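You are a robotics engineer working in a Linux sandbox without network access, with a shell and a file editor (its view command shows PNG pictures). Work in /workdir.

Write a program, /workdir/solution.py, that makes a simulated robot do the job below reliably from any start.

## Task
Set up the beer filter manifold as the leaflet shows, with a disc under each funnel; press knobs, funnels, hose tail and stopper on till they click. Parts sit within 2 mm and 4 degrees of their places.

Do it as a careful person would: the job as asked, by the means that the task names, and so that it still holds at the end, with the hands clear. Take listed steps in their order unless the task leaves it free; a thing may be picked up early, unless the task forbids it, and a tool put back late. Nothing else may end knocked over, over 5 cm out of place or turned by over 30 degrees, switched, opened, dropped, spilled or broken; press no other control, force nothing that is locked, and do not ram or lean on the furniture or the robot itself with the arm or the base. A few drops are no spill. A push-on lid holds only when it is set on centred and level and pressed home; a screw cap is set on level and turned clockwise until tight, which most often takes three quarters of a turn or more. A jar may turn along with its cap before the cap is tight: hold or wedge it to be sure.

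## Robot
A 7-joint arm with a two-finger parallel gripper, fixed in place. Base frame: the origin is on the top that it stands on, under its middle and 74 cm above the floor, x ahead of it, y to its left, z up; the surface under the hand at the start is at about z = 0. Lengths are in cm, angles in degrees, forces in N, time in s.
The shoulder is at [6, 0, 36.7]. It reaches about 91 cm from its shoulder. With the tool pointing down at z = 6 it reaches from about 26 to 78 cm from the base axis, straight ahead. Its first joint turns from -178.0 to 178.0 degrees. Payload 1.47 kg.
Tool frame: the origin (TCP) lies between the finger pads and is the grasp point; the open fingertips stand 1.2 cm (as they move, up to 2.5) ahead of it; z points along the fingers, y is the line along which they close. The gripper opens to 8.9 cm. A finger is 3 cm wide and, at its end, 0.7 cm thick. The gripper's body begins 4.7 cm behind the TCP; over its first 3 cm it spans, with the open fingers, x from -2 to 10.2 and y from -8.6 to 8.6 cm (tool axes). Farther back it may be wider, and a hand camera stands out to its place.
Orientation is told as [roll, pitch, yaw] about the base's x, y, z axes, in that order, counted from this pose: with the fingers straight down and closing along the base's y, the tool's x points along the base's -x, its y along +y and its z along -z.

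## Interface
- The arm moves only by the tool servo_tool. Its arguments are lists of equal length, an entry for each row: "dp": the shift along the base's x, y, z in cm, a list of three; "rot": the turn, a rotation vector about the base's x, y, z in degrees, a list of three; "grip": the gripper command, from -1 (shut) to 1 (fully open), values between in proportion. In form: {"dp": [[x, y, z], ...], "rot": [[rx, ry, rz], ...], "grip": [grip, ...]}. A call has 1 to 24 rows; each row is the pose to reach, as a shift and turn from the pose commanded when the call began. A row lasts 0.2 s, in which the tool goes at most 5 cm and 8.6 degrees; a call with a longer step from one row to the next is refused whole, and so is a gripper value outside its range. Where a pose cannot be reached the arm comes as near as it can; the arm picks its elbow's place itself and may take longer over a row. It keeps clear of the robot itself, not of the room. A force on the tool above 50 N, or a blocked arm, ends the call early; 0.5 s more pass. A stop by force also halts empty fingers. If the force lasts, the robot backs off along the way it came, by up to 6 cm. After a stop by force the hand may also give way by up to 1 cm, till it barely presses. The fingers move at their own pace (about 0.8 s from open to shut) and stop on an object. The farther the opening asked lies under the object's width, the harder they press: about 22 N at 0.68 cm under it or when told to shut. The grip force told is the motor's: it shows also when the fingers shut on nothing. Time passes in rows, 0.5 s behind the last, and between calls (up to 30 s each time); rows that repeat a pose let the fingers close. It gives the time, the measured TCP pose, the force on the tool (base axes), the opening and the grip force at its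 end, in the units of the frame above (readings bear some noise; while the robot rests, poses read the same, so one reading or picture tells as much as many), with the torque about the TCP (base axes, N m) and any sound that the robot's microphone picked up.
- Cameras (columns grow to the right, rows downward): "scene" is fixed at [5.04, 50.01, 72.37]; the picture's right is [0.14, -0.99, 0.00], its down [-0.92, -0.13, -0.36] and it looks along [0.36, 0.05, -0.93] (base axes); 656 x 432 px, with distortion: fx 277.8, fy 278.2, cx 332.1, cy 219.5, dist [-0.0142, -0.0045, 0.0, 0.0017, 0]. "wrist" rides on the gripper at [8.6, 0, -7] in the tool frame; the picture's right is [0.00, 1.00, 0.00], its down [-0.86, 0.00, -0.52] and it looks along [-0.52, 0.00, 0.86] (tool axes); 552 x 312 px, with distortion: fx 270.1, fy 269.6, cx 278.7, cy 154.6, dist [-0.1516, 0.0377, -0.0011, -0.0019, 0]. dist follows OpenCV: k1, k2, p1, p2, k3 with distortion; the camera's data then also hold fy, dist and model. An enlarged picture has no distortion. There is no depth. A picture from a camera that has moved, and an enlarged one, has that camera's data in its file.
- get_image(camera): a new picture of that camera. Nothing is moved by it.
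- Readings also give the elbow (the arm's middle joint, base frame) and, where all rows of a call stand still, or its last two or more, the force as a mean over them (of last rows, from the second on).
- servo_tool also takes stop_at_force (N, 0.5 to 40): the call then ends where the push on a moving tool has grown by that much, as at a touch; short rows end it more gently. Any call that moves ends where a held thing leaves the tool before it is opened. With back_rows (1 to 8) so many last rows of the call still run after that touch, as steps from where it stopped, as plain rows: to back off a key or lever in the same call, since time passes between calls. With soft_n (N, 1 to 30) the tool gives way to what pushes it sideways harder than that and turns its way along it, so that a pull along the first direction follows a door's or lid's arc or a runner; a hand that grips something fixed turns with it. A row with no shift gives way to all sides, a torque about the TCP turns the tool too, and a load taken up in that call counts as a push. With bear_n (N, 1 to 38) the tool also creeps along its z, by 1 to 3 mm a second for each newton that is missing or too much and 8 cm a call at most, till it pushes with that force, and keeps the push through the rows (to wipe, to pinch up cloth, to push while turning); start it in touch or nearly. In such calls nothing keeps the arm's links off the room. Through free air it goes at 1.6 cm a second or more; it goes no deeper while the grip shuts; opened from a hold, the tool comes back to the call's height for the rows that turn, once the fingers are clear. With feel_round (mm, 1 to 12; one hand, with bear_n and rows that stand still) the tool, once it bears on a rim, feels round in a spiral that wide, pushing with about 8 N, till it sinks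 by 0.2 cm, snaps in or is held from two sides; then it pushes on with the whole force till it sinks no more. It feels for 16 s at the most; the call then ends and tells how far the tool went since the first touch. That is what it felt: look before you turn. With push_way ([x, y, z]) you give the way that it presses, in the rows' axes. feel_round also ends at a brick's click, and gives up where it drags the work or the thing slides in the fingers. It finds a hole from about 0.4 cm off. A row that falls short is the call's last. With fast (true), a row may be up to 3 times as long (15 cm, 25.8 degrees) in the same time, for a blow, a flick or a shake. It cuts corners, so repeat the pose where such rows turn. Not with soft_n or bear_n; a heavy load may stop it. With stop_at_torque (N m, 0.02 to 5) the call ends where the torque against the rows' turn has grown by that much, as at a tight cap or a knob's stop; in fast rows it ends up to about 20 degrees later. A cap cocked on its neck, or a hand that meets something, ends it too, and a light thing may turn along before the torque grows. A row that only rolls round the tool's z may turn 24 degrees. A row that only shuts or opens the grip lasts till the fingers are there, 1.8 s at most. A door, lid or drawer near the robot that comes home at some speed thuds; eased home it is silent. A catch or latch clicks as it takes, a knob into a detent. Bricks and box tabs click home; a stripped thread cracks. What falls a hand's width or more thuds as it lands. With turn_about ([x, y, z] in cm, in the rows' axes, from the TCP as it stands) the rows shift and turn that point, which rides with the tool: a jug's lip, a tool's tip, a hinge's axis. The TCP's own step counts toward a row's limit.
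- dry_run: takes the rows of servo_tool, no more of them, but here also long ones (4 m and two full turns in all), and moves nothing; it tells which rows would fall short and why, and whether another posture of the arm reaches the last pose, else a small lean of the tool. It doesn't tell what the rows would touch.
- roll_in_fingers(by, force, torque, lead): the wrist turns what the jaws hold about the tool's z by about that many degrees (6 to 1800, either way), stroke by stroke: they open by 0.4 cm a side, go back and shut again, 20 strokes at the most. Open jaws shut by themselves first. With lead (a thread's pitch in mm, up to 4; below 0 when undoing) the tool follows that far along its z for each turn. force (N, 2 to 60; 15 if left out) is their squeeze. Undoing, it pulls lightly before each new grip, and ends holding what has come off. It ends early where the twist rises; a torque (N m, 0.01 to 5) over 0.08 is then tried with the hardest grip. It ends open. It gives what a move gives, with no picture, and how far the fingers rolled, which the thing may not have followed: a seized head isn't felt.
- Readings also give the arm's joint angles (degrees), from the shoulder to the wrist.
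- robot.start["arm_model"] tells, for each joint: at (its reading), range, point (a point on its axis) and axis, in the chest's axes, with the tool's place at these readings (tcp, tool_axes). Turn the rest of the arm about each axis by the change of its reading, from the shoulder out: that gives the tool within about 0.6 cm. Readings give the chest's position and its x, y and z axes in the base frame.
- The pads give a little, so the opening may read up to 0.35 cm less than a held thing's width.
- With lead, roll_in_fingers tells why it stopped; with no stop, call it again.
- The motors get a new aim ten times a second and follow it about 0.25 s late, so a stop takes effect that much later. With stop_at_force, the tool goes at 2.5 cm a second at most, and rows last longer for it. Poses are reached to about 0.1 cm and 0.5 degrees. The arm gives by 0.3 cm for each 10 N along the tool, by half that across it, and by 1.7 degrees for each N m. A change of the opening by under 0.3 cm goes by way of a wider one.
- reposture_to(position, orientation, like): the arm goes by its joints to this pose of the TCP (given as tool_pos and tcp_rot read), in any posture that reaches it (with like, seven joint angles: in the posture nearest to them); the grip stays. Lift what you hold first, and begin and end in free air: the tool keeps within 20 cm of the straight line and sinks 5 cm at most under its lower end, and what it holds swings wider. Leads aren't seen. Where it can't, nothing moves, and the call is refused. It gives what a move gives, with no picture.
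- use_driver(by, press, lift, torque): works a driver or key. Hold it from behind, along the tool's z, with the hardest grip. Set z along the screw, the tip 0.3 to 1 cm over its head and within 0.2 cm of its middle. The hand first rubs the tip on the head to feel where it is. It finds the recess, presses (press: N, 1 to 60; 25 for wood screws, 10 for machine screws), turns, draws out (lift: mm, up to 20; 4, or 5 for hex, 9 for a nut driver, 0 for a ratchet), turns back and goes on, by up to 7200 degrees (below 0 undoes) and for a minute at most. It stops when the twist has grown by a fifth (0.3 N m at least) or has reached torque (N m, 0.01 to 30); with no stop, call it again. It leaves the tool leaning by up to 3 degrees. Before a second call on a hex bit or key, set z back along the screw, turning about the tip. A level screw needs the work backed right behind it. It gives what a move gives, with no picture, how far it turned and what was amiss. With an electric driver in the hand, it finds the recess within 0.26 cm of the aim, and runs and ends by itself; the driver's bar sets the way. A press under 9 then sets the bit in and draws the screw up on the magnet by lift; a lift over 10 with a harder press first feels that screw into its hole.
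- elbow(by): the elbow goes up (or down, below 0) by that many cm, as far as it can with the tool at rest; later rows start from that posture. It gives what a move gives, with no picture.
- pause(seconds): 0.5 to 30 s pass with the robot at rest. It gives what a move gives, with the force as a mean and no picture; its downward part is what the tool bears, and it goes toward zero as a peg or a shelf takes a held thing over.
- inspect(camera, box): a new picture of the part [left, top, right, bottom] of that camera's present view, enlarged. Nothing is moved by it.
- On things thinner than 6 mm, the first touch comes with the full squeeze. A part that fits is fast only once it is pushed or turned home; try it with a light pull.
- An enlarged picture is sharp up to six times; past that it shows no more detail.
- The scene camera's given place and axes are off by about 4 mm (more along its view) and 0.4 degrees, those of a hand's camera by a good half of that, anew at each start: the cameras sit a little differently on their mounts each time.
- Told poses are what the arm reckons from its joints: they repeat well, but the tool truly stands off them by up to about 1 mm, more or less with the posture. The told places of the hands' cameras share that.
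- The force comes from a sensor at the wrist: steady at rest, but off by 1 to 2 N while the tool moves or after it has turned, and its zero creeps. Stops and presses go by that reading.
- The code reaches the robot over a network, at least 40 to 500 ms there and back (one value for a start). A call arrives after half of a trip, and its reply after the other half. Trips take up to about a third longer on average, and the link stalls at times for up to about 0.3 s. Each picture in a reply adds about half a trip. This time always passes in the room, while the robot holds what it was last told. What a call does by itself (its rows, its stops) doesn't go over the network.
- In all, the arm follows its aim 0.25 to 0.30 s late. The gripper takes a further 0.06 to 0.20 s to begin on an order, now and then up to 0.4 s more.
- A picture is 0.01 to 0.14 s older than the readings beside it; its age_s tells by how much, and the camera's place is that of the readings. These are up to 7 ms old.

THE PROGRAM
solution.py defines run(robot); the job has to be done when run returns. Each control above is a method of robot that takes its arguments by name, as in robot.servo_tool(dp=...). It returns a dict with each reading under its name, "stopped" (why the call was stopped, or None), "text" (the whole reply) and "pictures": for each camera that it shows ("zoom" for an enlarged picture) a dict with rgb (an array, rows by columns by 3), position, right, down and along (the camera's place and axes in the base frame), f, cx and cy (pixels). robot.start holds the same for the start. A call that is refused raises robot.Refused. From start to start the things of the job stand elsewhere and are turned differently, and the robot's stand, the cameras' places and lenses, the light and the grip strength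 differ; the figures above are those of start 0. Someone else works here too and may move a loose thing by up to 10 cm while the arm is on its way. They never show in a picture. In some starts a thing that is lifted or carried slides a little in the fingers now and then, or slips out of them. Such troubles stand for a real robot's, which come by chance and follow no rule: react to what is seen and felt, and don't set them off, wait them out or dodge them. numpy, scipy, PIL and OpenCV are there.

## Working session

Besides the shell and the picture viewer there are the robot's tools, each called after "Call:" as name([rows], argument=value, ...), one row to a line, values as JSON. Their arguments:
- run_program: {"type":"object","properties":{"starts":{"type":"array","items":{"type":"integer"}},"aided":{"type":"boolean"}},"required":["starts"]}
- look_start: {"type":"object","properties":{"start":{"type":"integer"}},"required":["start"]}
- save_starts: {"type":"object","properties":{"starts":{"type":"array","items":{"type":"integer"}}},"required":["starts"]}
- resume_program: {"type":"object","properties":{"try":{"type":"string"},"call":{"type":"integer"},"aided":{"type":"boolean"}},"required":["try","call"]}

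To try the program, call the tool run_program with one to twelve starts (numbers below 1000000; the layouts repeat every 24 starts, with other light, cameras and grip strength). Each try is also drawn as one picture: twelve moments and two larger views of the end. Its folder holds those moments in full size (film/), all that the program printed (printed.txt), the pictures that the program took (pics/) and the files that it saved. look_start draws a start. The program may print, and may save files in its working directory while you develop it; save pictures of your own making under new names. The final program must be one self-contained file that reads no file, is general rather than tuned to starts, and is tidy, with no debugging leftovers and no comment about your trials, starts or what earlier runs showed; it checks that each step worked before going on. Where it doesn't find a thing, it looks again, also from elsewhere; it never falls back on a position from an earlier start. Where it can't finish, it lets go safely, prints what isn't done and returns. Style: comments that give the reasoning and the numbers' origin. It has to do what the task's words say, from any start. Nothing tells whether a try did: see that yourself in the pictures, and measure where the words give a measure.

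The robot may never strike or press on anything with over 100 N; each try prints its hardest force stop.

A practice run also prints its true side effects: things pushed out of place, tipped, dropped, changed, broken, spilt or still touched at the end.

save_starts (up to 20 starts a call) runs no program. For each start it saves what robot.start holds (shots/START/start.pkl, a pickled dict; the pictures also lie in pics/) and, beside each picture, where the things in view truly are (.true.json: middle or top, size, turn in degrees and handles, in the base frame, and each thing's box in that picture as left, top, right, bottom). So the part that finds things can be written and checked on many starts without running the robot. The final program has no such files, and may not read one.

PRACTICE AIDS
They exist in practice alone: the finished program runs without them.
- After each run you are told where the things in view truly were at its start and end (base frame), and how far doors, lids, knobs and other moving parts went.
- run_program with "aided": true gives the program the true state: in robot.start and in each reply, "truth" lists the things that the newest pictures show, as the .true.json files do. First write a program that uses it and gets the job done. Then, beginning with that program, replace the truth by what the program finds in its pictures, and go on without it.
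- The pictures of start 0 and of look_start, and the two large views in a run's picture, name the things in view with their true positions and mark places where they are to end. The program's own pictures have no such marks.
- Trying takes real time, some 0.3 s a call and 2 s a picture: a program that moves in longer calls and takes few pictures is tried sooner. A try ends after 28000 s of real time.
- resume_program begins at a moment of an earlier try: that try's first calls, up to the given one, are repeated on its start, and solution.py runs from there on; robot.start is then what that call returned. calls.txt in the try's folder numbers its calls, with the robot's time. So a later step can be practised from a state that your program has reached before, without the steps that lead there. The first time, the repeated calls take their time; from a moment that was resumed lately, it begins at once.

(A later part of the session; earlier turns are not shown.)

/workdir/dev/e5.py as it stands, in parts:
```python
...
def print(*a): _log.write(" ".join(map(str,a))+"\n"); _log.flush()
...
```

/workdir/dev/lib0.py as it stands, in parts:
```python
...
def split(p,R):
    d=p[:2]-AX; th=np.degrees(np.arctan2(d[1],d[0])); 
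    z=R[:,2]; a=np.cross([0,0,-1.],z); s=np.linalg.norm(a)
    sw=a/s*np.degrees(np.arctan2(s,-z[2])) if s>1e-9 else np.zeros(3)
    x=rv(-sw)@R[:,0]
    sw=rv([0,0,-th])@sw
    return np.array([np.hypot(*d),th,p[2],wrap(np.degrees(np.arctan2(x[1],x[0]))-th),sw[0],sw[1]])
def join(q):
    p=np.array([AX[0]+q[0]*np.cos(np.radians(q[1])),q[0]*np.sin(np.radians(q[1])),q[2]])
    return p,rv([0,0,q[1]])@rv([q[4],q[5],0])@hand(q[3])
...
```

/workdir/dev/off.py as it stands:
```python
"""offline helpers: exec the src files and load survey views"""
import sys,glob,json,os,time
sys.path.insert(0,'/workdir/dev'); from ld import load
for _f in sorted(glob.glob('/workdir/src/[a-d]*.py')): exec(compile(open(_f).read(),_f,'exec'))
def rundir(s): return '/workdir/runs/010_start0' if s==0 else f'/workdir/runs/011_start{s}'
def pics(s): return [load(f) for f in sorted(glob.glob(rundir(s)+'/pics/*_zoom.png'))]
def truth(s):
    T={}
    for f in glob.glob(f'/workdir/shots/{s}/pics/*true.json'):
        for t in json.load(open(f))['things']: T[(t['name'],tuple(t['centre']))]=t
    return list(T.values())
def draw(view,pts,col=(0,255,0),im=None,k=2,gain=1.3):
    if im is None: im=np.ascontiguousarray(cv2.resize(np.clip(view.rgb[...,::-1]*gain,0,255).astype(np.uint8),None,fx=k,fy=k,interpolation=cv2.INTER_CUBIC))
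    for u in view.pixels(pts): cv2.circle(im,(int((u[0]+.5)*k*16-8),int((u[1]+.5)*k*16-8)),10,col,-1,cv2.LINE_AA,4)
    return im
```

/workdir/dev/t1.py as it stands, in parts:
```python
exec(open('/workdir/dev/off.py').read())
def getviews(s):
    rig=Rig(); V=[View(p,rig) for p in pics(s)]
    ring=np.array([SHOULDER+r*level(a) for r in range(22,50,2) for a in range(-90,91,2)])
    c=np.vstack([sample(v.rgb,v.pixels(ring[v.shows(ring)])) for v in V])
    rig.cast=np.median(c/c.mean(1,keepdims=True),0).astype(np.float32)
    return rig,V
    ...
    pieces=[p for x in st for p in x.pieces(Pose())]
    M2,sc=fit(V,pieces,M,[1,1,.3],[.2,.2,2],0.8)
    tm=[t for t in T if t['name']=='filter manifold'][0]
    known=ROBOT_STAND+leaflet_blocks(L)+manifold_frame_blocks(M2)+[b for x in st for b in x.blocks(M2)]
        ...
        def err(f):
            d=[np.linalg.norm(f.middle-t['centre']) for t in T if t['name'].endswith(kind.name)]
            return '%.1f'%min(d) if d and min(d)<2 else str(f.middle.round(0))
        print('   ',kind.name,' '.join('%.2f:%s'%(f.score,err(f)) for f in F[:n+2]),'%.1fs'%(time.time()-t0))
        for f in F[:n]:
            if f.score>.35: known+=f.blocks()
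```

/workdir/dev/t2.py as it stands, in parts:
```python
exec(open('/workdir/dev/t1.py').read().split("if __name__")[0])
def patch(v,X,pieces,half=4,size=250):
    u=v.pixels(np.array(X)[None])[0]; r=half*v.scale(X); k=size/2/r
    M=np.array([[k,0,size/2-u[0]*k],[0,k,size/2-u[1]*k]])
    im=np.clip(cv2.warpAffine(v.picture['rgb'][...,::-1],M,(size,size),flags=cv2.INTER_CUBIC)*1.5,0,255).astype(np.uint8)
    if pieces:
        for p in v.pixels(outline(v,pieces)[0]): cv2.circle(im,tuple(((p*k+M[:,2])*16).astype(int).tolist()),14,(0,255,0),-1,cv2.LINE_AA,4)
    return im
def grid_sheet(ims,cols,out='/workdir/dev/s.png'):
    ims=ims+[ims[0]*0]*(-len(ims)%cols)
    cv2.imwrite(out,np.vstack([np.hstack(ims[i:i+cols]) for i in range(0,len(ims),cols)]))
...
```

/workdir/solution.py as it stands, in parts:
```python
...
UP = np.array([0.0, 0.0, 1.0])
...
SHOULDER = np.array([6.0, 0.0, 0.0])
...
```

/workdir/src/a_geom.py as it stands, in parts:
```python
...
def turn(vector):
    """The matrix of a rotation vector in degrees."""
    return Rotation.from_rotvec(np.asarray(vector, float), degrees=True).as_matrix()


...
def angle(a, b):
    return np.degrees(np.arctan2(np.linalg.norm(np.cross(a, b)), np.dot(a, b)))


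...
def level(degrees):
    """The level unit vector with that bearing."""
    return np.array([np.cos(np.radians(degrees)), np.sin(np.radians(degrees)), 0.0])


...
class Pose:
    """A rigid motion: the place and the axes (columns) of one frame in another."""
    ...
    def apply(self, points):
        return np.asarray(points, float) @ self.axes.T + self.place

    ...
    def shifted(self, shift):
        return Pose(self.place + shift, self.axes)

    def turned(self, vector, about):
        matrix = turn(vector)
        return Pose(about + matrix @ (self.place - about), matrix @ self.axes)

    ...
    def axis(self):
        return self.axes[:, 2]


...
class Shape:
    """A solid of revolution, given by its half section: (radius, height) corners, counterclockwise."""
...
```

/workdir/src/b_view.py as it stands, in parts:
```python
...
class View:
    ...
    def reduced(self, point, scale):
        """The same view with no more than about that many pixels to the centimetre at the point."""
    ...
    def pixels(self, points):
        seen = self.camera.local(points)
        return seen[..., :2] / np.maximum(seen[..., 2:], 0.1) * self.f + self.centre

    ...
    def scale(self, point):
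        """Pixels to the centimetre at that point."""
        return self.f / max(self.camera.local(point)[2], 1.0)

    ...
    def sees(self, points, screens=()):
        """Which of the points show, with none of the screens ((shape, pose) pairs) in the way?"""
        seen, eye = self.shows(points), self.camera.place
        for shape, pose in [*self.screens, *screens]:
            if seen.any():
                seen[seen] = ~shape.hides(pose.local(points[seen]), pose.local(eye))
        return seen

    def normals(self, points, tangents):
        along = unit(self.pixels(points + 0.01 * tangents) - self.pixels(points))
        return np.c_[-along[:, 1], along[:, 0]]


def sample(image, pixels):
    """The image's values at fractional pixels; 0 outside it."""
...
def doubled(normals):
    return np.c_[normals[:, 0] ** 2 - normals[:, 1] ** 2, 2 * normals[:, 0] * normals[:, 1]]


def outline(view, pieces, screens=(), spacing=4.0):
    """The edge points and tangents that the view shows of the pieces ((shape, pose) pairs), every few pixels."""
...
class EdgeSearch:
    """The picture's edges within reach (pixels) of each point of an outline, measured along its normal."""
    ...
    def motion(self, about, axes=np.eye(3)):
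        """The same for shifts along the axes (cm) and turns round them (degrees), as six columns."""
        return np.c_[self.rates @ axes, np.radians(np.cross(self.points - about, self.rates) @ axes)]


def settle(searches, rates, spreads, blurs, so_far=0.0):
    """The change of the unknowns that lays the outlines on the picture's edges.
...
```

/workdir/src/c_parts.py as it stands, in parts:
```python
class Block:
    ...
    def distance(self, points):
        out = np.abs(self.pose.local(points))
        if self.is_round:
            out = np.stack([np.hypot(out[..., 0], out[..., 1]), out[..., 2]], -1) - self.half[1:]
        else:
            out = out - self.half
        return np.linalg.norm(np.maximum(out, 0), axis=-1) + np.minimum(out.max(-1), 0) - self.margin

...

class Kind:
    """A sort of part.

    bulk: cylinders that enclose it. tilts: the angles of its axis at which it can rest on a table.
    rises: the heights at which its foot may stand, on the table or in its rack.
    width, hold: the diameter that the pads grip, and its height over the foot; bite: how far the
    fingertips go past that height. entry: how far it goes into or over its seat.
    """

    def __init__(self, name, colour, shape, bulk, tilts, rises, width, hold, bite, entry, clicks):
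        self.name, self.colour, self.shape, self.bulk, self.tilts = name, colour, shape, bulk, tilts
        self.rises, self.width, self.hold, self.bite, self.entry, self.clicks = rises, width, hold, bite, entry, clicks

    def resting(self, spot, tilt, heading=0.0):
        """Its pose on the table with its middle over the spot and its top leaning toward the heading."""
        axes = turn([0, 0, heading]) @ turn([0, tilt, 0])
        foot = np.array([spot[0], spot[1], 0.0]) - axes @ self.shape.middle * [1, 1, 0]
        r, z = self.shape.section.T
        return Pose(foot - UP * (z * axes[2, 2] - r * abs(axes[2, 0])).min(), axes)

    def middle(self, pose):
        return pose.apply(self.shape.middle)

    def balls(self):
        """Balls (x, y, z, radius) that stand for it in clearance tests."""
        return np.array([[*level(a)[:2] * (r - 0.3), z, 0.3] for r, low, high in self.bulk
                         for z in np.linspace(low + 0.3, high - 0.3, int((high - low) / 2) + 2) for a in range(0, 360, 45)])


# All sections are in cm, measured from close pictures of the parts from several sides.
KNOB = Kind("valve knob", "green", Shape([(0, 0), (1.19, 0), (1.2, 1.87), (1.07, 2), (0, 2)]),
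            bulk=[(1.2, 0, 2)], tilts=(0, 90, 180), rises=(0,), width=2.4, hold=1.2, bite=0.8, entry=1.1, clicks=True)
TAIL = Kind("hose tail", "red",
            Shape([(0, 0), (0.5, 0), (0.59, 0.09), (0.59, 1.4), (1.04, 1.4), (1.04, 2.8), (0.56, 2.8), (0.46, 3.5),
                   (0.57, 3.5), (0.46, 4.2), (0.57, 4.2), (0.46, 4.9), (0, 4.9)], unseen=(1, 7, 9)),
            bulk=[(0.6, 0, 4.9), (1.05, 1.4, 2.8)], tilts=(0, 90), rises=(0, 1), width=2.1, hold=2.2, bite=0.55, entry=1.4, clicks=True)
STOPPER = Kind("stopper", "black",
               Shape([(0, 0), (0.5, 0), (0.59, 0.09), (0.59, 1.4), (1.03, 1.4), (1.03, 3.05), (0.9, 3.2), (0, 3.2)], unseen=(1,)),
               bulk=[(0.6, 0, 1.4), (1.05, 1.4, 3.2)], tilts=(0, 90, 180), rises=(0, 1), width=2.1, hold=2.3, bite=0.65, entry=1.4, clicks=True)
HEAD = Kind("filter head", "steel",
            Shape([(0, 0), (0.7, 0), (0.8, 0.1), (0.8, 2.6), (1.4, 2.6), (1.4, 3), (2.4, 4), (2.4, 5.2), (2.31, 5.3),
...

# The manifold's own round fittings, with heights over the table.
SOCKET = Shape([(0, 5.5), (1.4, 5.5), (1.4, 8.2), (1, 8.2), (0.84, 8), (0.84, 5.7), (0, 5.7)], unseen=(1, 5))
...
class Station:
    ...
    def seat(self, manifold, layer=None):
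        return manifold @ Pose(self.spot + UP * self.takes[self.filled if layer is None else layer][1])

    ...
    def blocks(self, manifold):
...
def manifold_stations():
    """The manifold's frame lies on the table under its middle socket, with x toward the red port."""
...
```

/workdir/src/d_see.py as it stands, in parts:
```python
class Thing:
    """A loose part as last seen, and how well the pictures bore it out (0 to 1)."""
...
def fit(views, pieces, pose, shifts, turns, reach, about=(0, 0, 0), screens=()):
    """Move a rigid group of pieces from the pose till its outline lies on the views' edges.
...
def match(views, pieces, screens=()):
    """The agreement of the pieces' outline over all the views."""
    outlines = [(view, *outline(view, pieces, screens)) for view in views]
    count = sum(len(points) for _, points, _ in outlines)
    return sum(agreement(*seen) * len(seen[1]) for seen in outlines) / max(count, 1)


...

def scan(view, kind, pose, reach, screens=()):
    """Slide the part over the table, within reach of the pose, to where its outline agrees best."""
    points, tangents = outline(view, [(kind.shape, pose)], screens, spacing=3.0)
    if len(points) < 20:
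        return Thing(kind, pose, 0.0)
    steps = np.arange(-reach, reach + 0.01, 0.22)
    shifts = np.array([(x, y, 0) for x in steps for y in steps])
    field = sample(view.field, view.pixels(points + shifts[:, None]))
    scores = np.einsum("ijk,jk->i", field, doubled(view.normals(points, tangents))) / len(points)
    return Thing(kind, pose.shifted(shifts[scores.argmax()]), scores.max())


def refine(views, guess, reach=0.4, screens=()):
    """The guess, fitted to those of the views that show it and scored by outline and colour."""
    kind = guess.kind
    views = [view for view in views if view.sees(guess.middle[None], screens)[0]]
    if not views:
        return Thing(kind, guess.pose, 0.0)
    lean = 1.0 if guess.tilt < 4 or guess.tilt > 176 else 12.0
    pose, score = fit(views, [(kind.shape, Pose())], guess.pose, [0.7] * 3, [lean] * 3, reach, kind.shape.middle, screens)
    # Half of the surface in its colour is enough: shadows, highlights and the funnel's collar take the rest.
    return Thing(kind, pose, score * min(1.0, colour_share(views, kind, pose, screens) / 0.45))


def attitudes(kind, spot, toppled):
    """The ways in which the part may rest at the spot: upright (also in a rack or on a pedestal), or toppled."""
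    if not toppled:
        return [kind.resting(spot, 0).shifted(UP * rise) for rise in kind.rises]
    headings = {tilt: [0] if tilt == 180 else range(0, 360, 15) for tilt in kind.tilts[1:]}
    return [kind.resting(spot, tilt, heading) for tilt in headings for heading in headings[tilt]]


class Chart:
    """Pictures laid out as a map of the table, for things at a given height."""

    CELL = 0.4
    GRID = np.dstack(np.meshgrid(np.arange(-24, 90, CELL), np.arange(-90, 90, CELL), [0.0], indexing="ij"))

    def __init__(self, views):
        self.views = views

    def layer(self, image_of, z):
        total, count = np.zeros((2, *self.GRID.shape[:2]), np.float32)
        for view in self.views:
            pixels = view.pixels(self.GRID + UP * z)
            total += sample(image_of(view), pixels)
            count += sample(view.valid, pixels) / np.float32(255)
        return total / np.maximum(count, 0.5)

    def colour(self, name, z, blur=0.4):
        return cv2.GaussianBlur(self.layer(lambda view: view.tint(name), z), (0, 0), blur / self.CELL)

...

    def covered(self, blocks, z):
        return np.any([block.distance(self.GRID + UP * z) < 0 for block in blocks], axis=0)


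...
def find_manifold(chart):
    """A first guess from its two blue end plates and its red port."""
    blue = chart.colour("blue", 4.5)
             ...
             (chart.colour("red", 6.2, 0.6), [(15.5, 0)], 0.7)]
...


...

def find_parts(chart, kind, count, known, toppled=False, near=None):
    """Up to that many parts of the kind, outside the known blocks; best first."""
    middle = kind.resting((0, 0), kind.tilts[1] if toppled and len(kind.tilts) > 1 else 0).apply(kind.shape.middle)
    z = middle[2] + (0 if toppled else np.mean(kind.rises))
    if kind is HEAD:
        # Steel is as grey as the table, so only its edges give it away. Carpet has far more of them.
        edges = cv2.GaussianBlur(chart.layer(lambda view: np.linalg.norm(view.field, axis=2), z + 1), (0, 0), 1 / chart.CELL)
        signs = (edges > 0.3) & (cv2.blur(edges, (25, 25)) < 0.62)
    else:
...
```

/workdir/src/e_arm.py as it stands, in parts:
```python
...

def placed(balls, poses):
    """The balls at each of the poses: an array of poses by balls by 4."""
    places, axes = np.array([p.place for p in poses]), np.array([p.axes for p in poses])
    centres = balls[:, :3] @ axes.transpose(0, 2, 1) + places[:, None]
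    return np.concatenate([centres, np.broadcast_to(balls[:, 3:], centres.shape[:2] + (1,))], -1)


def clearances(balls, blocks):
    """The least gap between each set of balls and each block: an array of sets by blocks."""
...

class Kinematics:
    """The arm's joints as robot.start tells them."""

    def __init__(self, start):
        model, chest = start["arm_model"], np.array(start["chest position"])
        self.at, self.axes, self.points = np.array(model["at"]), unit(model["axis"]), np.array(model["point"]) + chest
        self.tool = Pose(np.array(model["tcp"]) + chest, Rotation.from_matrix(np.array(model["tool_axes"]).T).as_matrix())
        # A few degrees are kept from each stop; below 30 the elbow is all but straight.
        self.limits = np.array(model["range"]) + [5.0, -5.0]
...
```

View /workdir/dev/s.png

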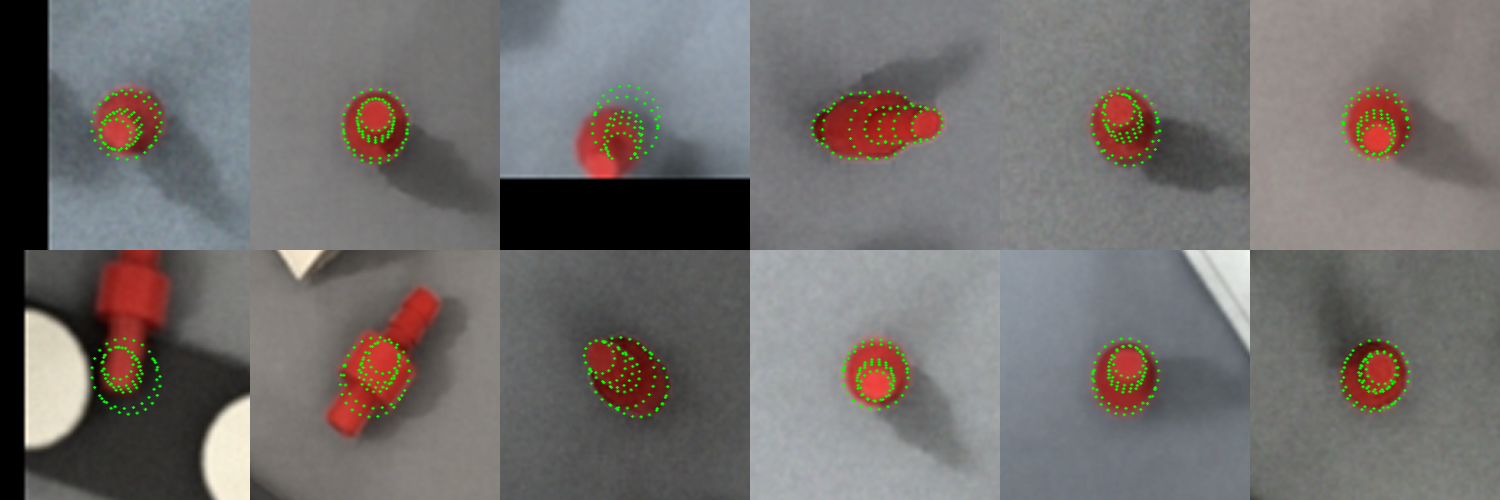

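```bash
cd /workdir; python - <<'E'
s=open('src/d_see.py').read()
a=s.index('def scan(view'); b=s.index('def refine(')
s=s[:a]+'''def scan(view, kind, pose, reach, screens=(), plane=np.eye(3)[:2]):
    """Slide the part in a plane, within reach of the pose, to where its outline agrees best."""
    points, tangents = outline(view, [(kind.shape, pose)], screens, spacing=3.0)
    if len(points) < 20:
        return Thing(kind, pose, 0.0)
    keep = np.linspace(0, len(points) - 1, min(len(points), 90)).astype(int)
    points, tangents = points[keep], tangents[keep]
    steps = np.arange(-reach, reach + 0.01, min(0.22, 2.2 / view.scale(pose.place)))
    shifts = np.dstack(np.meshgrid(steps, steps)).reshape(-1, 2) @ plane
    field = sample(view.field, view.pixels(points + shifts[:, None]))
    scores = field.reshape(len(shifts), -1) @ doubled(view.normals(points, tangents)).ravel() / len(points)
    return Thing(kind, pose.shifted(shifts[scores.argmax()]), scores.max())


def guesses_near(view, kind, spot, toppled, screens=()):
    """How the part might rest within 2.8 cm of the spot: upright, or else in any other way."""
    view = view.reduced(spot, 10)
    if toppled:
        return [scan(view, kind, kind.resting(spot, tilt, heading), 2.8, screens)
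                for tilt in kind.tilts[1:] for heading in range(0, 360, 360 if tilt == 180 else 15)]
    # One picture can't tell a part on the table from one that stands a little higher on the same line of sight.
    guess = scan(view, kind, kind.resting(spot, 0).shifted(UP * kind.rises[0]), 2.8, screens)
    sight = guess.middle - view.camera.place
    return [Thing(kind, guess.pose.shifted(sight * (rise - kind.rises[0]) / sight[2]), guess.score) for rise in kind.rises]


'''+s[b:]
a=s.index('def attitudes('); b=s.index('class Chart')
s=s[:a]+'''def best_of(views, guesses, tries, screens=()):
    """The most promising guesses that differ from each other, refined; best first."""
    chosen = []
    for guess in sorted(guesses, key=lambda g: -g.score):
        if guess.score > 0.2 and len(chosen) < tries and not any(
                np.linalg.norm(guess.middle - g.middle) < 0.6 and angle(guess.pose.axis, g.pose.axis) < 20 for g in chosen):
            chosen.append(guess)
    return sorted((refine(views, guess, screens=screens) for guess in chosen), key=lambda thing: -thing.score)


def calibrate(rig, views, pieces, pose):
    """Fit the camera's mounting and the manifold together, to views of it from several sides."""
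    so_far = np.zeros(9)
    for reach in (16, 12, 8, 5, 4):
        outlines = [(view, *outline(view, [(shape, pose @ own) for shape, own in pieces])) for view in views]
        searches = [(seen[0].camera, EdgeSearch(*seen, reach)) for seen in outlines if len(seen[1])]
        rates = np.vstack([np.c_[-search.motion(camera.place, camera.axes), search.motion(pose.place)[:, [0, 1, 5]]]
                           for camera, search in searches])
        change = settle([search for _, search in searches], rates, [0.3] * 6 + [1, 1, 2], np.geomspace(reach / 2, 1, 4), so_far)
        rig.error, so_far = rig.error @ Pose(change[:3], turn(change[3:6])), so_far + change
        pose = pose.turned(UP * change[8], pose.place).shifted([*change[6:8], 0])
    return pose


'''+s[b:]
a=s.index('def find_parts(')
s=s[:a]+'''def find_parts(chart, kind, count, known, near=None):
    """Up to that many parts of the kind that are clear of the known blocks, anywhere or near a point."""
    z = kind.shape.middle[2] + np.mean(kind.rises) / 2
    if kind is HEAD:
        # Steel is as grey as the table, so only its edges give it away. Carpet has far more of them.
        edges = cv2.GaussianBlur(chart.layer(lambda view: np.linalg.norm(view.field, axis=2), z + 1), (0, 0), 1 / chart.CELL)
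        signs = (edges > 0.36) & (cv2.blur(edges, (25, 25)) < 0.62)
    else:
        signs = chart.colour(kind.colour, z) > 0.4
    signs &= (np.linalg.norm(chart.GRID - SHOULDER, axis=2) < 84) & ~chart.covered(known, min(z, 2.0), 0.8 if kind is HEAD else 0)
    if near is not None:
        signs &= np.linalg.norm(chart.GRID[..., :2] - near[:2], axis=2) < 16
    screens = [(block, block.pose) for block in known if block.opaque]
    found, things = [], []
    for toppled in (False, True):
        guesses, taken = [], known + [block for thing in found if thing.score > SURE for block in thing.blocks(0)]
        for spot in np.unique(np.round(chart.GRID[signs & ~chart.covered(taken[len(known):], z, 2)] / 4), axis=0) * 4:
            views = [view for view in chart.views if view.sees((spot + UP * z)[None], screens)[0]]
            for view in sorted(views, key=lambda view: angle(spot - view.camera.place, view.camera.axis))[:2 - toppled]:
                guesses += guesses_near(view, kind, spot, toppled, screens)
        guesses = [guess for guess in guesses if guess.score > 0.2 and is_free(guess, taken)]
        things, found = things + best_of(chart.views, guesses, 8 + 4 * count, screens), []
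        for thing in sorted(things, key=lambda thing: -thing.score):
            if thing.score > LIKELY and len(found) < count and is_free(thing, known + [b for f in found for b in f.blocks(0)]):
                found.append(thing)
        if len(found) == count and found[-1].score > SURE:
            break
    return found


def is_free(thing, blocks):
    """Does the part rest on or near the table, without its body cutting deeply into any of the blocks?"""
    balls = placed(thing.kind.balls(1.0), [thing.pose])
    margins = np.array([block.margin for block in blocks])
    return thing.kind.lowest(thing.pose) > -1 and (clearances(balls, blocks)[0] + margins > -0.6).all() and all(
        block.distance(thing.pose.apply(UP * thing.kind.grips[0][2])) > -block.margin for block in blocks)
'''
s=s.replace('''    def covered(self, blocks, z):
        return np.any([block.distance(self.GRID + UP * z) < 0 for block in blocks], axis=0)
''','''    def covered(self, blocks, z, room=0.0):
        mask = np.zeros(self.GRID.shape[:2], bool)
        for block in blocks:
            span = np.linalg.norm(block.half) + block.margin + room
            part = tuple(slice(*np.maximum((block.pose.place[i] + [-span, span] - self.GRID[0, 0, i]) / self.CELL, 0).astype(int))
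                         for i in (0, 1))
            mask[part] |= block.distance(self.GRID[part] + UP * z) < room
        return mask
''')
s='''# Scores of true matches run from 0.6 to 0.95; look-alikes stay below 0.5.
SURE, LIKELY = 0.62, 0.4


'''+s
open('src/d_see.py','w').write(s)

s=open('src/e_arm.py').read()
a=s.index('def placed('); b=s.index('class Kinematics')
moved=s[a:b]; s=s[:a]+s[b:]
open('src/e_arm.py','w').write(s)
s=open('src/c_parts.py').read()
a=s.index('class Kind:'); b=s.index("# The manifold's own round")
s=s[:a]+moved+'''class Kind:
    """A sort of part.

    bulk: cylinders that enclose it (radius, from, to). grips: the stretches that the pads can hold
    (width, from, to), the best first. tilts: the angles of its axis at which it can rest on a table.
    rises: the heights at which it may stand upright, on the table, in its rack or on its pedestal.
    entry: how far it goes into or over its seat.
    """

    def __init__(self, name, colour, shape, bulk, grips, tilts, rises, entry, clicks):
        self.name, self.colour, self.shape, self.bulk, self.grips = name, colour, shape, bulk, grips
        self.tilts, self.rises, self.entry, self.clicks = tilts, rises, entry, clicks

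    def resting(self, spot, tilt, heading=0.0):
        """Its pose on the table with its middle over the spot and its top leaning toward the heading."""
        axes = turn([0, 0, heading]) @ turn([0, tilt, 0])
        pose = Pose(np.array([spot[0], spot[1], 0.0]) - axes @ self.shape.middle * [1, 1, 0], axes)
        return pose.shifted(-UP * self.lowest(pose))

    def lowest(self, pose):
        r, z = self.shape.section.T
        return pose.place[2] + (z * pose.axis[2] - r * np.hypot(*pose.axis[:2])).min()

    def middle(self, pose):
        return pose.apply(self.shape.middle)

    def balls(self, least=0.0):
        """Balls (x, y, z, radius) that stand for it, or for what is wider than that radius, in clearance tests."""
        return np.array([[*level(a)[:2] * (r - 0.3), z, 0.3] for r, low, high in self.bulk if r > least
                         for z in np.linspace(low + 0.3, high - 0.3, int((high - low) / 2) + 2) for a in range(0, 360, 45)])


# All sections are in cm, measured from close pictures of the parts from several sides.
KNOB = Kind("valve knob", "green", Shape([(0, 0), (1.19, 0), (1.2, 1.87), (1.07, 2), (0, 2)]),
            bulk=[(1.2, 0, 2)], grips=[(2.4, 0, 1.9)], tilts=(0, 90, 180), rises=(0,), entry=1.1, clicks=True)
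TAIL = Kind("hose tail", "red",
            Shape([(0, 0), (0.5, 0), (0.59, 0.09), (0.59, 1.4), (1.04, 1.4), (1.04, 2.8), (0.56, 2.8), (0.46, 3.5),
                   (0.57, 3.5), (0.46, 4.2), (0.57, 4.2), (0.46, 4.9), (0, 4.9)], unseen=(1, 7, 9)),
            bulk=[(0.6, 0, 4.9), (1.05, 1.4, 2.8)], grips=[(2.1, 1.4, 2.8)], tilts=(0, 90), rises=(0, 1), entry=1.4, clicks=True)
STOPPER = Kind("stopper", "black",
               Shape([(0, 0), (0.5, 0), (0.59, 0.09), (0.59, 1.4), (1.03, 1.4), (1.03, 3.05), (0.9, 3.2), (0, 3.2)], unseen=(1,)),
               bulk=[(0.6, 0, 1.4), (1.05, 1.4, 3.2)], grips=[(2.1, 1.4, 3.1)], tilts=(0, 90, 180), rises=(0, 1),
               entry=1.4, clicks=True)
HEAD = Kind("filter head", "steel",
            Shape([(0, 0), (0.7, 0), (0.8, 0.1), (0.8, 2.6), (1.4, 2.6), (1.4, 3), (2.4, 4), (2.4, 5.2), (2.31, 5.3),
                   (2.16, 5.3), (2.05, 5.18), (2.05, 4.97), (0, 4.97)], unseen=(1,)),
            bulk=[(0.8, 0, 2.6), (1.7, 2.6, 3.5), (2.4, 3.5, 5.3)], grips=[(4.8, 4, 5.25)], tilts=(0, 70, 90, 180), rises=(0, 1),
            entry=2.6, clicks=False)
DISC = Kind("disc", "cream", Shape([(0, 0), (1.99, 0), (1.99, 0.56), (0, 0.6)]),
            bulk=[(2, 0, 0.6)], grips=[(4.0, 0, 0.6)], tilts=(0,), rises=(1.8, 0), entry=0.3, clicks=False)
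FUNNEL = Kind("funnel", "amber",
              Shape([(2.45, 0), (2.89, 0), (2.89, 1.4), (2.47, 1.4), (2.82, 6.8), (2.48, 6.8), (2.15, 1.4), (1.85, 1.4),
                     (1.85, 1), (2.45, 1)], unseen=(6, 7, 8, 9)),
              bulk=[(2.9, 0, 1.4), (2.8, 1.4, 6.8)], grips=[(5.6, 4.8, 6.8)], tilts=(0, 90, 180), rises=(0,), entry=0.8, clicks=True)
LID = Kind("lid", "blue",
           Shape([(0, 0), (2.29, 0), (2.4, 0.68), (2.9, 0.68), (2.9, 0.9), (2.8, 1), (0.8, 1), (0.8, 2.6), (0.6, 2.8), (0, 2.8)]),
           bulk=[(2.4, 0, 0.7), (2.9, 0.7, 1), (0.8, 1, 2.8)], grips=[(1.6, 1, 2.7), (5.8, 0.65, 1)], tilts=(0, 143, 180), rises=(0,),
           entry=0.7, clicks=False)
KINDS = (KNOB, TAIL, STOPPER, HEAD, DISC, FUNNEL, LID)  # the order of the leaflet's steps

'''+s[b:]
open('src/c_parts.py','w').write(s)
s=open('dev/t1.py').read()
s=s.replace("    M2,sc=fit(V,pieces,M,[1,1,.3],[.2,.2,2],0.8)\n","    M2,sc=fit(V,pieces,M,[1,1,.3],[.2,.2,2],0.8); M2.place[2]=0; M2=calibrate(rig,V,pieces,M2); sc=match(V,[(a,M2@b) for a,b in pieces])\n")
s=s.replace("""        print('   ',kind.name,' '.join('%.2f:%s'%(f.score,err(f)) for f in F[:n+2]),'%.1fs'%(time.time()-t0))""","""        print(' |',kind.name[-4:],' '.join('%.2f:%s%s'%(f.score,err(f),'t%d'%f.tilt if f.tilt>5 else '') for f in F),'%.0fs'%(time.time()-t0),end='')""")
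s=s.replace("            if f.score>.35: known+=f.blocks()\n","            known+=f.blocks()\n    print(flush=True)\n")
open('dev/t1.py','w').write(s)
E
export OMP_NUM_THREADS=1 OPENBLAS_NUM_THREADS=1; (python dev/t1.py 0 1 2 3 4 5 > dev/o1.txt 2>&1 &  python dev/t1.py 6 7 8 9 10 11 > dev/o2.txt 2>&1; wait); cat dev/o1.txt dev/o2.txt
```

```text
0 leaf [44.8 21.6] -1.5 man [ 0.1 -0. ] [-0.14 -0.08] 0.3 0.82 racks [([18.0, -11.2], 88), ([39.2, -7.2], 90)] 3.8
 | nnel 0.90:0.1 0.90:0.2 0.89:0.1 1s | lid 0.88:0.1 0.87:0.1 0.86:0.3 1s | disc 0.99:0.1 0.99:0.1 0.99:0.1 2s | knob 0.86:0.3 0.86:0.3 0.86:0.1 0s | tail 0.65:[38. 11.  3.] 0s | head 0.70:0.1 0.69:0.1 0.68:0.2 7s | pper 0.83:[42. 23.  2.] 3s
1 leaf [51.6 10.4] 1.5 man [-0.  -0.1] [ 0.21 -0.06] 0.5 0.82 racks [([15.6, -21.2], 98), ([44.0, -17.2], 90)] 3.4
 | nnel 0.94:0.2 0.94:0.2 0.93:0.2 1s | lid 0.93:0.2 0.91:0.1 0.89:0.1 1s | disc 0.99:0.1 0.99:0.1 0.99:0.1 3s | knob 0.91:0.2 0.89:0.2 0.88:0.1 0s | tail 0.76:[47. 12.  3.] 0s | head 0.79:0.5 0.79:0.1 0.73:0.2 10s | pper 0.89:[ 52. -15.   2.] 3s
2 leaf [52.8 13.2] 0.0 man [ 0.7 -0.1] [0.24 0.07] -0.5 0.79 racks [([22.8, -20.0], 86), ([44.0, -17.2], 90)] 3.5
 | nnel 0.93:0.1 0.91:0.1 0.91:0.2 2s | lid 0.93:0.1 0.91:0.0 0.89:0.1 1s | disc 1.00:0.1 0.99:0.2 0.99:0.0 2s | knob 0.91:0.2 0.91:0.3 0.86:0.3 0s | tail  1s | head 0.80:0.1 0.72:0.3 0.71:0.5 7s | pper 0.92:[ 50. -15.   2.] 3s
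3 leaf [ 52.  -16.8] -1.5 man [0.2 0.2] [ 0.1  -0.01] -0.3 0.76 racks [([16.0, -46.8], 68), ([43.6, -47.2], 90)] 3.8
 | nnel 0.92:0.1 0.89:0.1 0.86:0.1 2s | lid 0.91:0.1 0.91:0.1 0.90:0.1 1s | disc 1.00:0.2 0.99:0.3 0.99:0.3 2s | knob 0.91:0.3 0.85:0.1 0.83:0.1 1s | tail 0.57:[ 35. -68.   2.] 1s | head 0.78:0.3 0.75:0.3 0.73:[ 33. -56.   2.] 9s | pper 0.77:[ 49. -16.   2.] 3s
4 leaf [51.6 14.4] -3.0 man [ 0.2 -0.1] [0.12 0.05] -0.2 0.77 racks [([21.2, -20.4], 88), ([44.0, -16.8], 90)] 4.5
 | nnel 0.89:0.1 0.83:0.0 0.76:0.1 2s | lid 0.89:0.1 0.89:0.2 0.88:0.1 1s | disc 0.99:0.2 0.99:0.1 0.99:0.2 2s | knob 0.88:0.1 0.87:0.1 0.87:0.2 0s | tail 0.71:[45.  3.  3.] 0s | head 0.77:0.1 0.70:0.2 0.59:0.0t70 171s | pper 0.79:[45. -3.  2.] 4s
5 leaf [52.4  0.8] -1.5 man [ 0.3 -0.1] [ 0.22 -0.16] -0.3 0.78 racks [([22.8, -31.2], 88), ([44.0, -27.2], 90)] 5.5
 | nnel 0.92:0.1 0.92:0.3 0.91:0.2 3s | lid 0.93:0.2 0.92:0.2 0.90:0.2 1s | disc 1.00:0.1 1.00:0.2 0.99:0.2 3s | knob 0.91:0.3 0.91:0.4 0.91:0.3 0s | tail 0.68:[47. -3.  3.] 1s | head 0.80:0.3 0.79:0.2 0.76:0.1 11s | pper 0.81:[ 39. -40.   2.] 4s
6 leaf [46.8  6.8] -1.5 man [ 0.4 -0.3] [ 0.21 -0.08] 0.2 0.79 racks [([18.0, -26.0], 88), ([39.6, -23.2], 96)] 3.8
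 | nnel 0.91:0.2 0.84:0.1 0.73:0.1 1s | lid 0.91:0.3 0.90:0.2 0.90:0.1 1s | disc 1.00:0.2 0.99:0.0 0.99:0.1 2s | knob 0.90:0.1 0.90:0.2 0.85:0.2 1s | tail  1s | head 0.76:0.1 0.74:[ 29. -34.   2.] 0.73:0.3 7s | pper 0.83:[42. -3.  2.] 3s
7 leaf [52.8 12.8] -1.5 man [ 0.4 -0. ] [ 0.27 -0.16] -0.1 0.81 racks [([22.8, -21.2], 88), ([44.8, -14.8], 108)] 3.7
 | nnel 0.93:0.2 0.91:0.3 0.89:0.3 2s | lid 0.93:0.2 0.91:0.2 0.89:0.2 1s | disc 0.99:0.2 0.99:0.2 0.99:0.1 3s | knob 0.92:0.2 0.91:0.3 0.90:0.2 0s | tail 0.47:[ 52. -12.   2.] 2s | head 0.81:0.1 0.79:0.4 0.78:0.7 9s | pper 0.88:[45.  4.  2.] 3s
8 leaf [52.4  3.2] 0.0 man [ 0. -0.] [-0.12  0.13] 0.2 0.81 racks [([23.2, -30.8], 92), ([44.0, -26.8], 90)] 3.4
 | nnel 0.93:0.1 0.92:0.2 0.91:0.2 1s | lid 0.91:0.2 0.91:0.2 0.86:0.1 1s | disc 0.99:0.3 0.99:0.2 0.99:0.2 2s | knob 0.92:0.3 0.91:0.2 0.91:0.2 0s | tail 0.70:[ 29. -17.   3.] 0s | head 0.77:0.3 0.76:0.3 0.72:0.2 6s | pper 0.76:[ 52. -26.   2.] 3s
9 leaf [52.8 13.2] -1.5 man [0.7 0. ] [ 0.19 -0.13] 0.2 0.79 racks [([22.8, -21.2], 88), ([44.0, -17.2], 90)] 3.5
 | nnel 0.92:0.2 0.92:0.2 0.83:0.1 1s | lid 0.90:0.2 0.90:0.2 0.89:0.3 1s | disc 0.99:0.2 0.99:0.2 0.99:0.1 3s | knob 0.91:0.2 0.89:0.3 0.88:0.3 0s | tail 0.77:[44. 11.  3.] 0s | head 0.80:0.3 0.79:0.3 0.77:0.3 9s | pper 0.83:[48. -5.  2.] 4s
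10 leaf [52.   3.2] 0.0 man [ 0.3 -0.1] [0.04 0.1 ] 0.6 0.78 racks [([12.4, -26.0], 116), ([44.0, -26.8], 90)] 3.7
 | nnel 0.92:0.4 0.92:0.3 0.76:0.3 2s | lid 0.93:0.4 0.92:0.3 0.90:0.4 1s | disc 1.00:0.1 1.00:0.2 0.99:0.1 2s | knob 0.93:0.5 0.92:0.5 0.88:0.3 0s | tail 0.85:[ 48. -14.   3.] 0s | head 0.87:0.2 0.82:0.2 0.77:0.0 8s | pper 0.87:[ 22. -47.   2.] 3s
11 leaf [52.4 12.8] -1.5 man [ 0.1 -0.1] [ 0.19 -0.31] -0.4 0.83 racks [([22.8, -21.2], 92), ([43.6, -17.2], 90)] 3.3
 | nnel 0.93:0.3 0.92:0.2 0.92:0.3 1s | lid 0.91:0.3 0.89:0.2 0.85:0.1 1s | disc 0.99:0.4 0.99:0.3 0.99:0.3 2s | knob 0.88:0.4 0.88:0.3 0.88:0.4 0s | tail 0.61:[ 40. -29.   3.] 1s | head 0.77:0.4 0.77:0.7 0.74:0.3 7s | pper 0.87:[42.  6.  2.] 3s
```

```bash
cd /workdir; cat > dev/t3.py <<'E'
exec(open('/workdir/dev/t2.py').read().split("if __name__")[0])
import cProfile,pstats
ims=[]
for s,X in ((2,[42.4,-8.1,2.5]),(6,[31.5,-29.5,1]),(7,[52.4,-12.5,1])):
    rig,V=getviews(s); ch=Chart(V); M=find_manifold(ch); st=manifold_stations()
    pieces=[p for x in st for p in x.pieces(Pose())]
    M2,sc=fit(V,pieces,M,[1,1,.3],[.2,.2,2],0.8); M2.place[2]=0; M2=calibrate(rig,V,pieces,M2)
    X=np.array(X); vs=[v for v in V if v.sees(X[None])[0]]
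    vs.sort(key=lambda view: angle(X - view.camera.place, view.camera.axis))
    G=guesses_near(vs[0],TAIL,X*[1,1,0],False)+guesses_near(vs[0],TAIL,X*[1,1,0],True)
    print(s,[(round(g.score,2),round(g.tilt)) for g in sorted(G,key=lambda g:-g.score)[:6]])
    B=best_of(V,G,8); print([(round(g.score,2),round(g.tilt),g.middle.round(1).tolist()) for g in B[:4]])
    ims+=([patch(v,X,[(TAIL.shape,B[0].pose)],5,300) for v in vs]+[np.zeros((300,300,3),np.uint8)]*5)[:5]
grid_sheet(ims,5)
p=cProfile.Profile(); p.runcall(lambda:[guesses_near(vs[0],HEAD,X*[1,1,0],True) for _ in range(3)]); pstats.Stats(p).sort_stats('tottime').print_stats(6)
E
python dev/t3.py 2>&1 | grep -v '^$' | cut -c1-150
```

```text
Traceback (most recent call last):
  File "/workdir/dev/t3.py", line 1, in <module>
    exec(open('/workdir/dev/t2.py').read().split("if __name__")[0])
    ~~~~^^^^^^^^^^^^^^^^^^^^^^^^^^^^^^^^^^^^^^^^^^^^^^^^^^^^^^^^^^^
  File "<string>", line 1
    exec(open('/workdir/dev/t1.py').read().split("
                                                 ^
SyntaxError: unterminated string literal (detected at line 1)
```

```bash
cd /workdir; python - <<'E'
t1=open('dev/t1.py').read(); t2=open('dev/t2.py').read()
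add=t1[t1.index('def getviews'):t1.index("if __name__")]+t2[t2.index('def patch'):t2.rindex("if __name__")]
open('dev/off.py','a').write(add)
t3=open('dev/t3.py').read().split('\n',1)[1]
open('dev/t3.py','w').write("exec(open('/workdir/dev/off.py').read())\n"+t3)
E
python dev/t3.py 2>&1 | grep -v '^$' | cut -c1-150
```

```text
2 [(np.float64(0.48), 0), (np.float64(0.48), 0), (np.float64(0.2), 90), (np.float64(0.18), 90), (np.float64(0.18), 90), (np.float64(0.18), 90)]
[(np.float32(0.11), 1, [42.0, -8.1, 3.2]), (np.float32(0.08), 1, [42.1, -7.9, 4.0])]
6 [(np.float64(0.6), 0), (np.float64(0.6), 0), (np.float64(0.3), 90), (np.float64(0.28), 90), (np.float64(0.27), 90), (np.float64(0.25), 90)]
[(0.3, 85, [31.9, -28.5, 1.2]), (0.24, 98, [32.5, -28.4, 1.1]), (np.float32(0.16), 86, [30.7, -29.9, 1.4]), (0.15, 103, [32.2, -28.3, 1.2])]
7 [(np.float64(0.59), 0), (np.float64(0.59), 0), (np.float64(0.34), 90), (np.float64(0.28), 90), (np.float64(0.28), 90), (np.float64(0.27), 90)]
[(0.44, 1, [52.0, -11.9, 2.7]), (0.33, 90, [52.9, -12.0, 1.2]), (0.27, 0, [52.3, -11.8, 3.9]), (np.float32(0.17), 84, [53.5, -10.8, 0.5])]
         350063 function calls in 1.832 seconds
   Ordered by: internal time
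   List reduced from 125 to 6 due to restriction <6>
   ncalls  tottime  percall  cumtime  percall filename:lineno(function)
      147    0.447    0.003    0.510    0.003 /workdir/src/a_geom.py:115(hides)
      588    0.246    0.000    0.398    0.001 /workdir/src/b_view.py:65(pixels)
      147    0.201    0.001    1.800    0.012 /workdir/src/d_see.py:52(scan)
     1032    0.136    0.000    0.137    0.000 /workdir/src/a_geom.py:76(local)
      294    0.110    0.000    0.110    0.000 {remap}
      147    0.110    0.001    0.944    0.006 /workdir/src/a_geom.py:134(edges)
```

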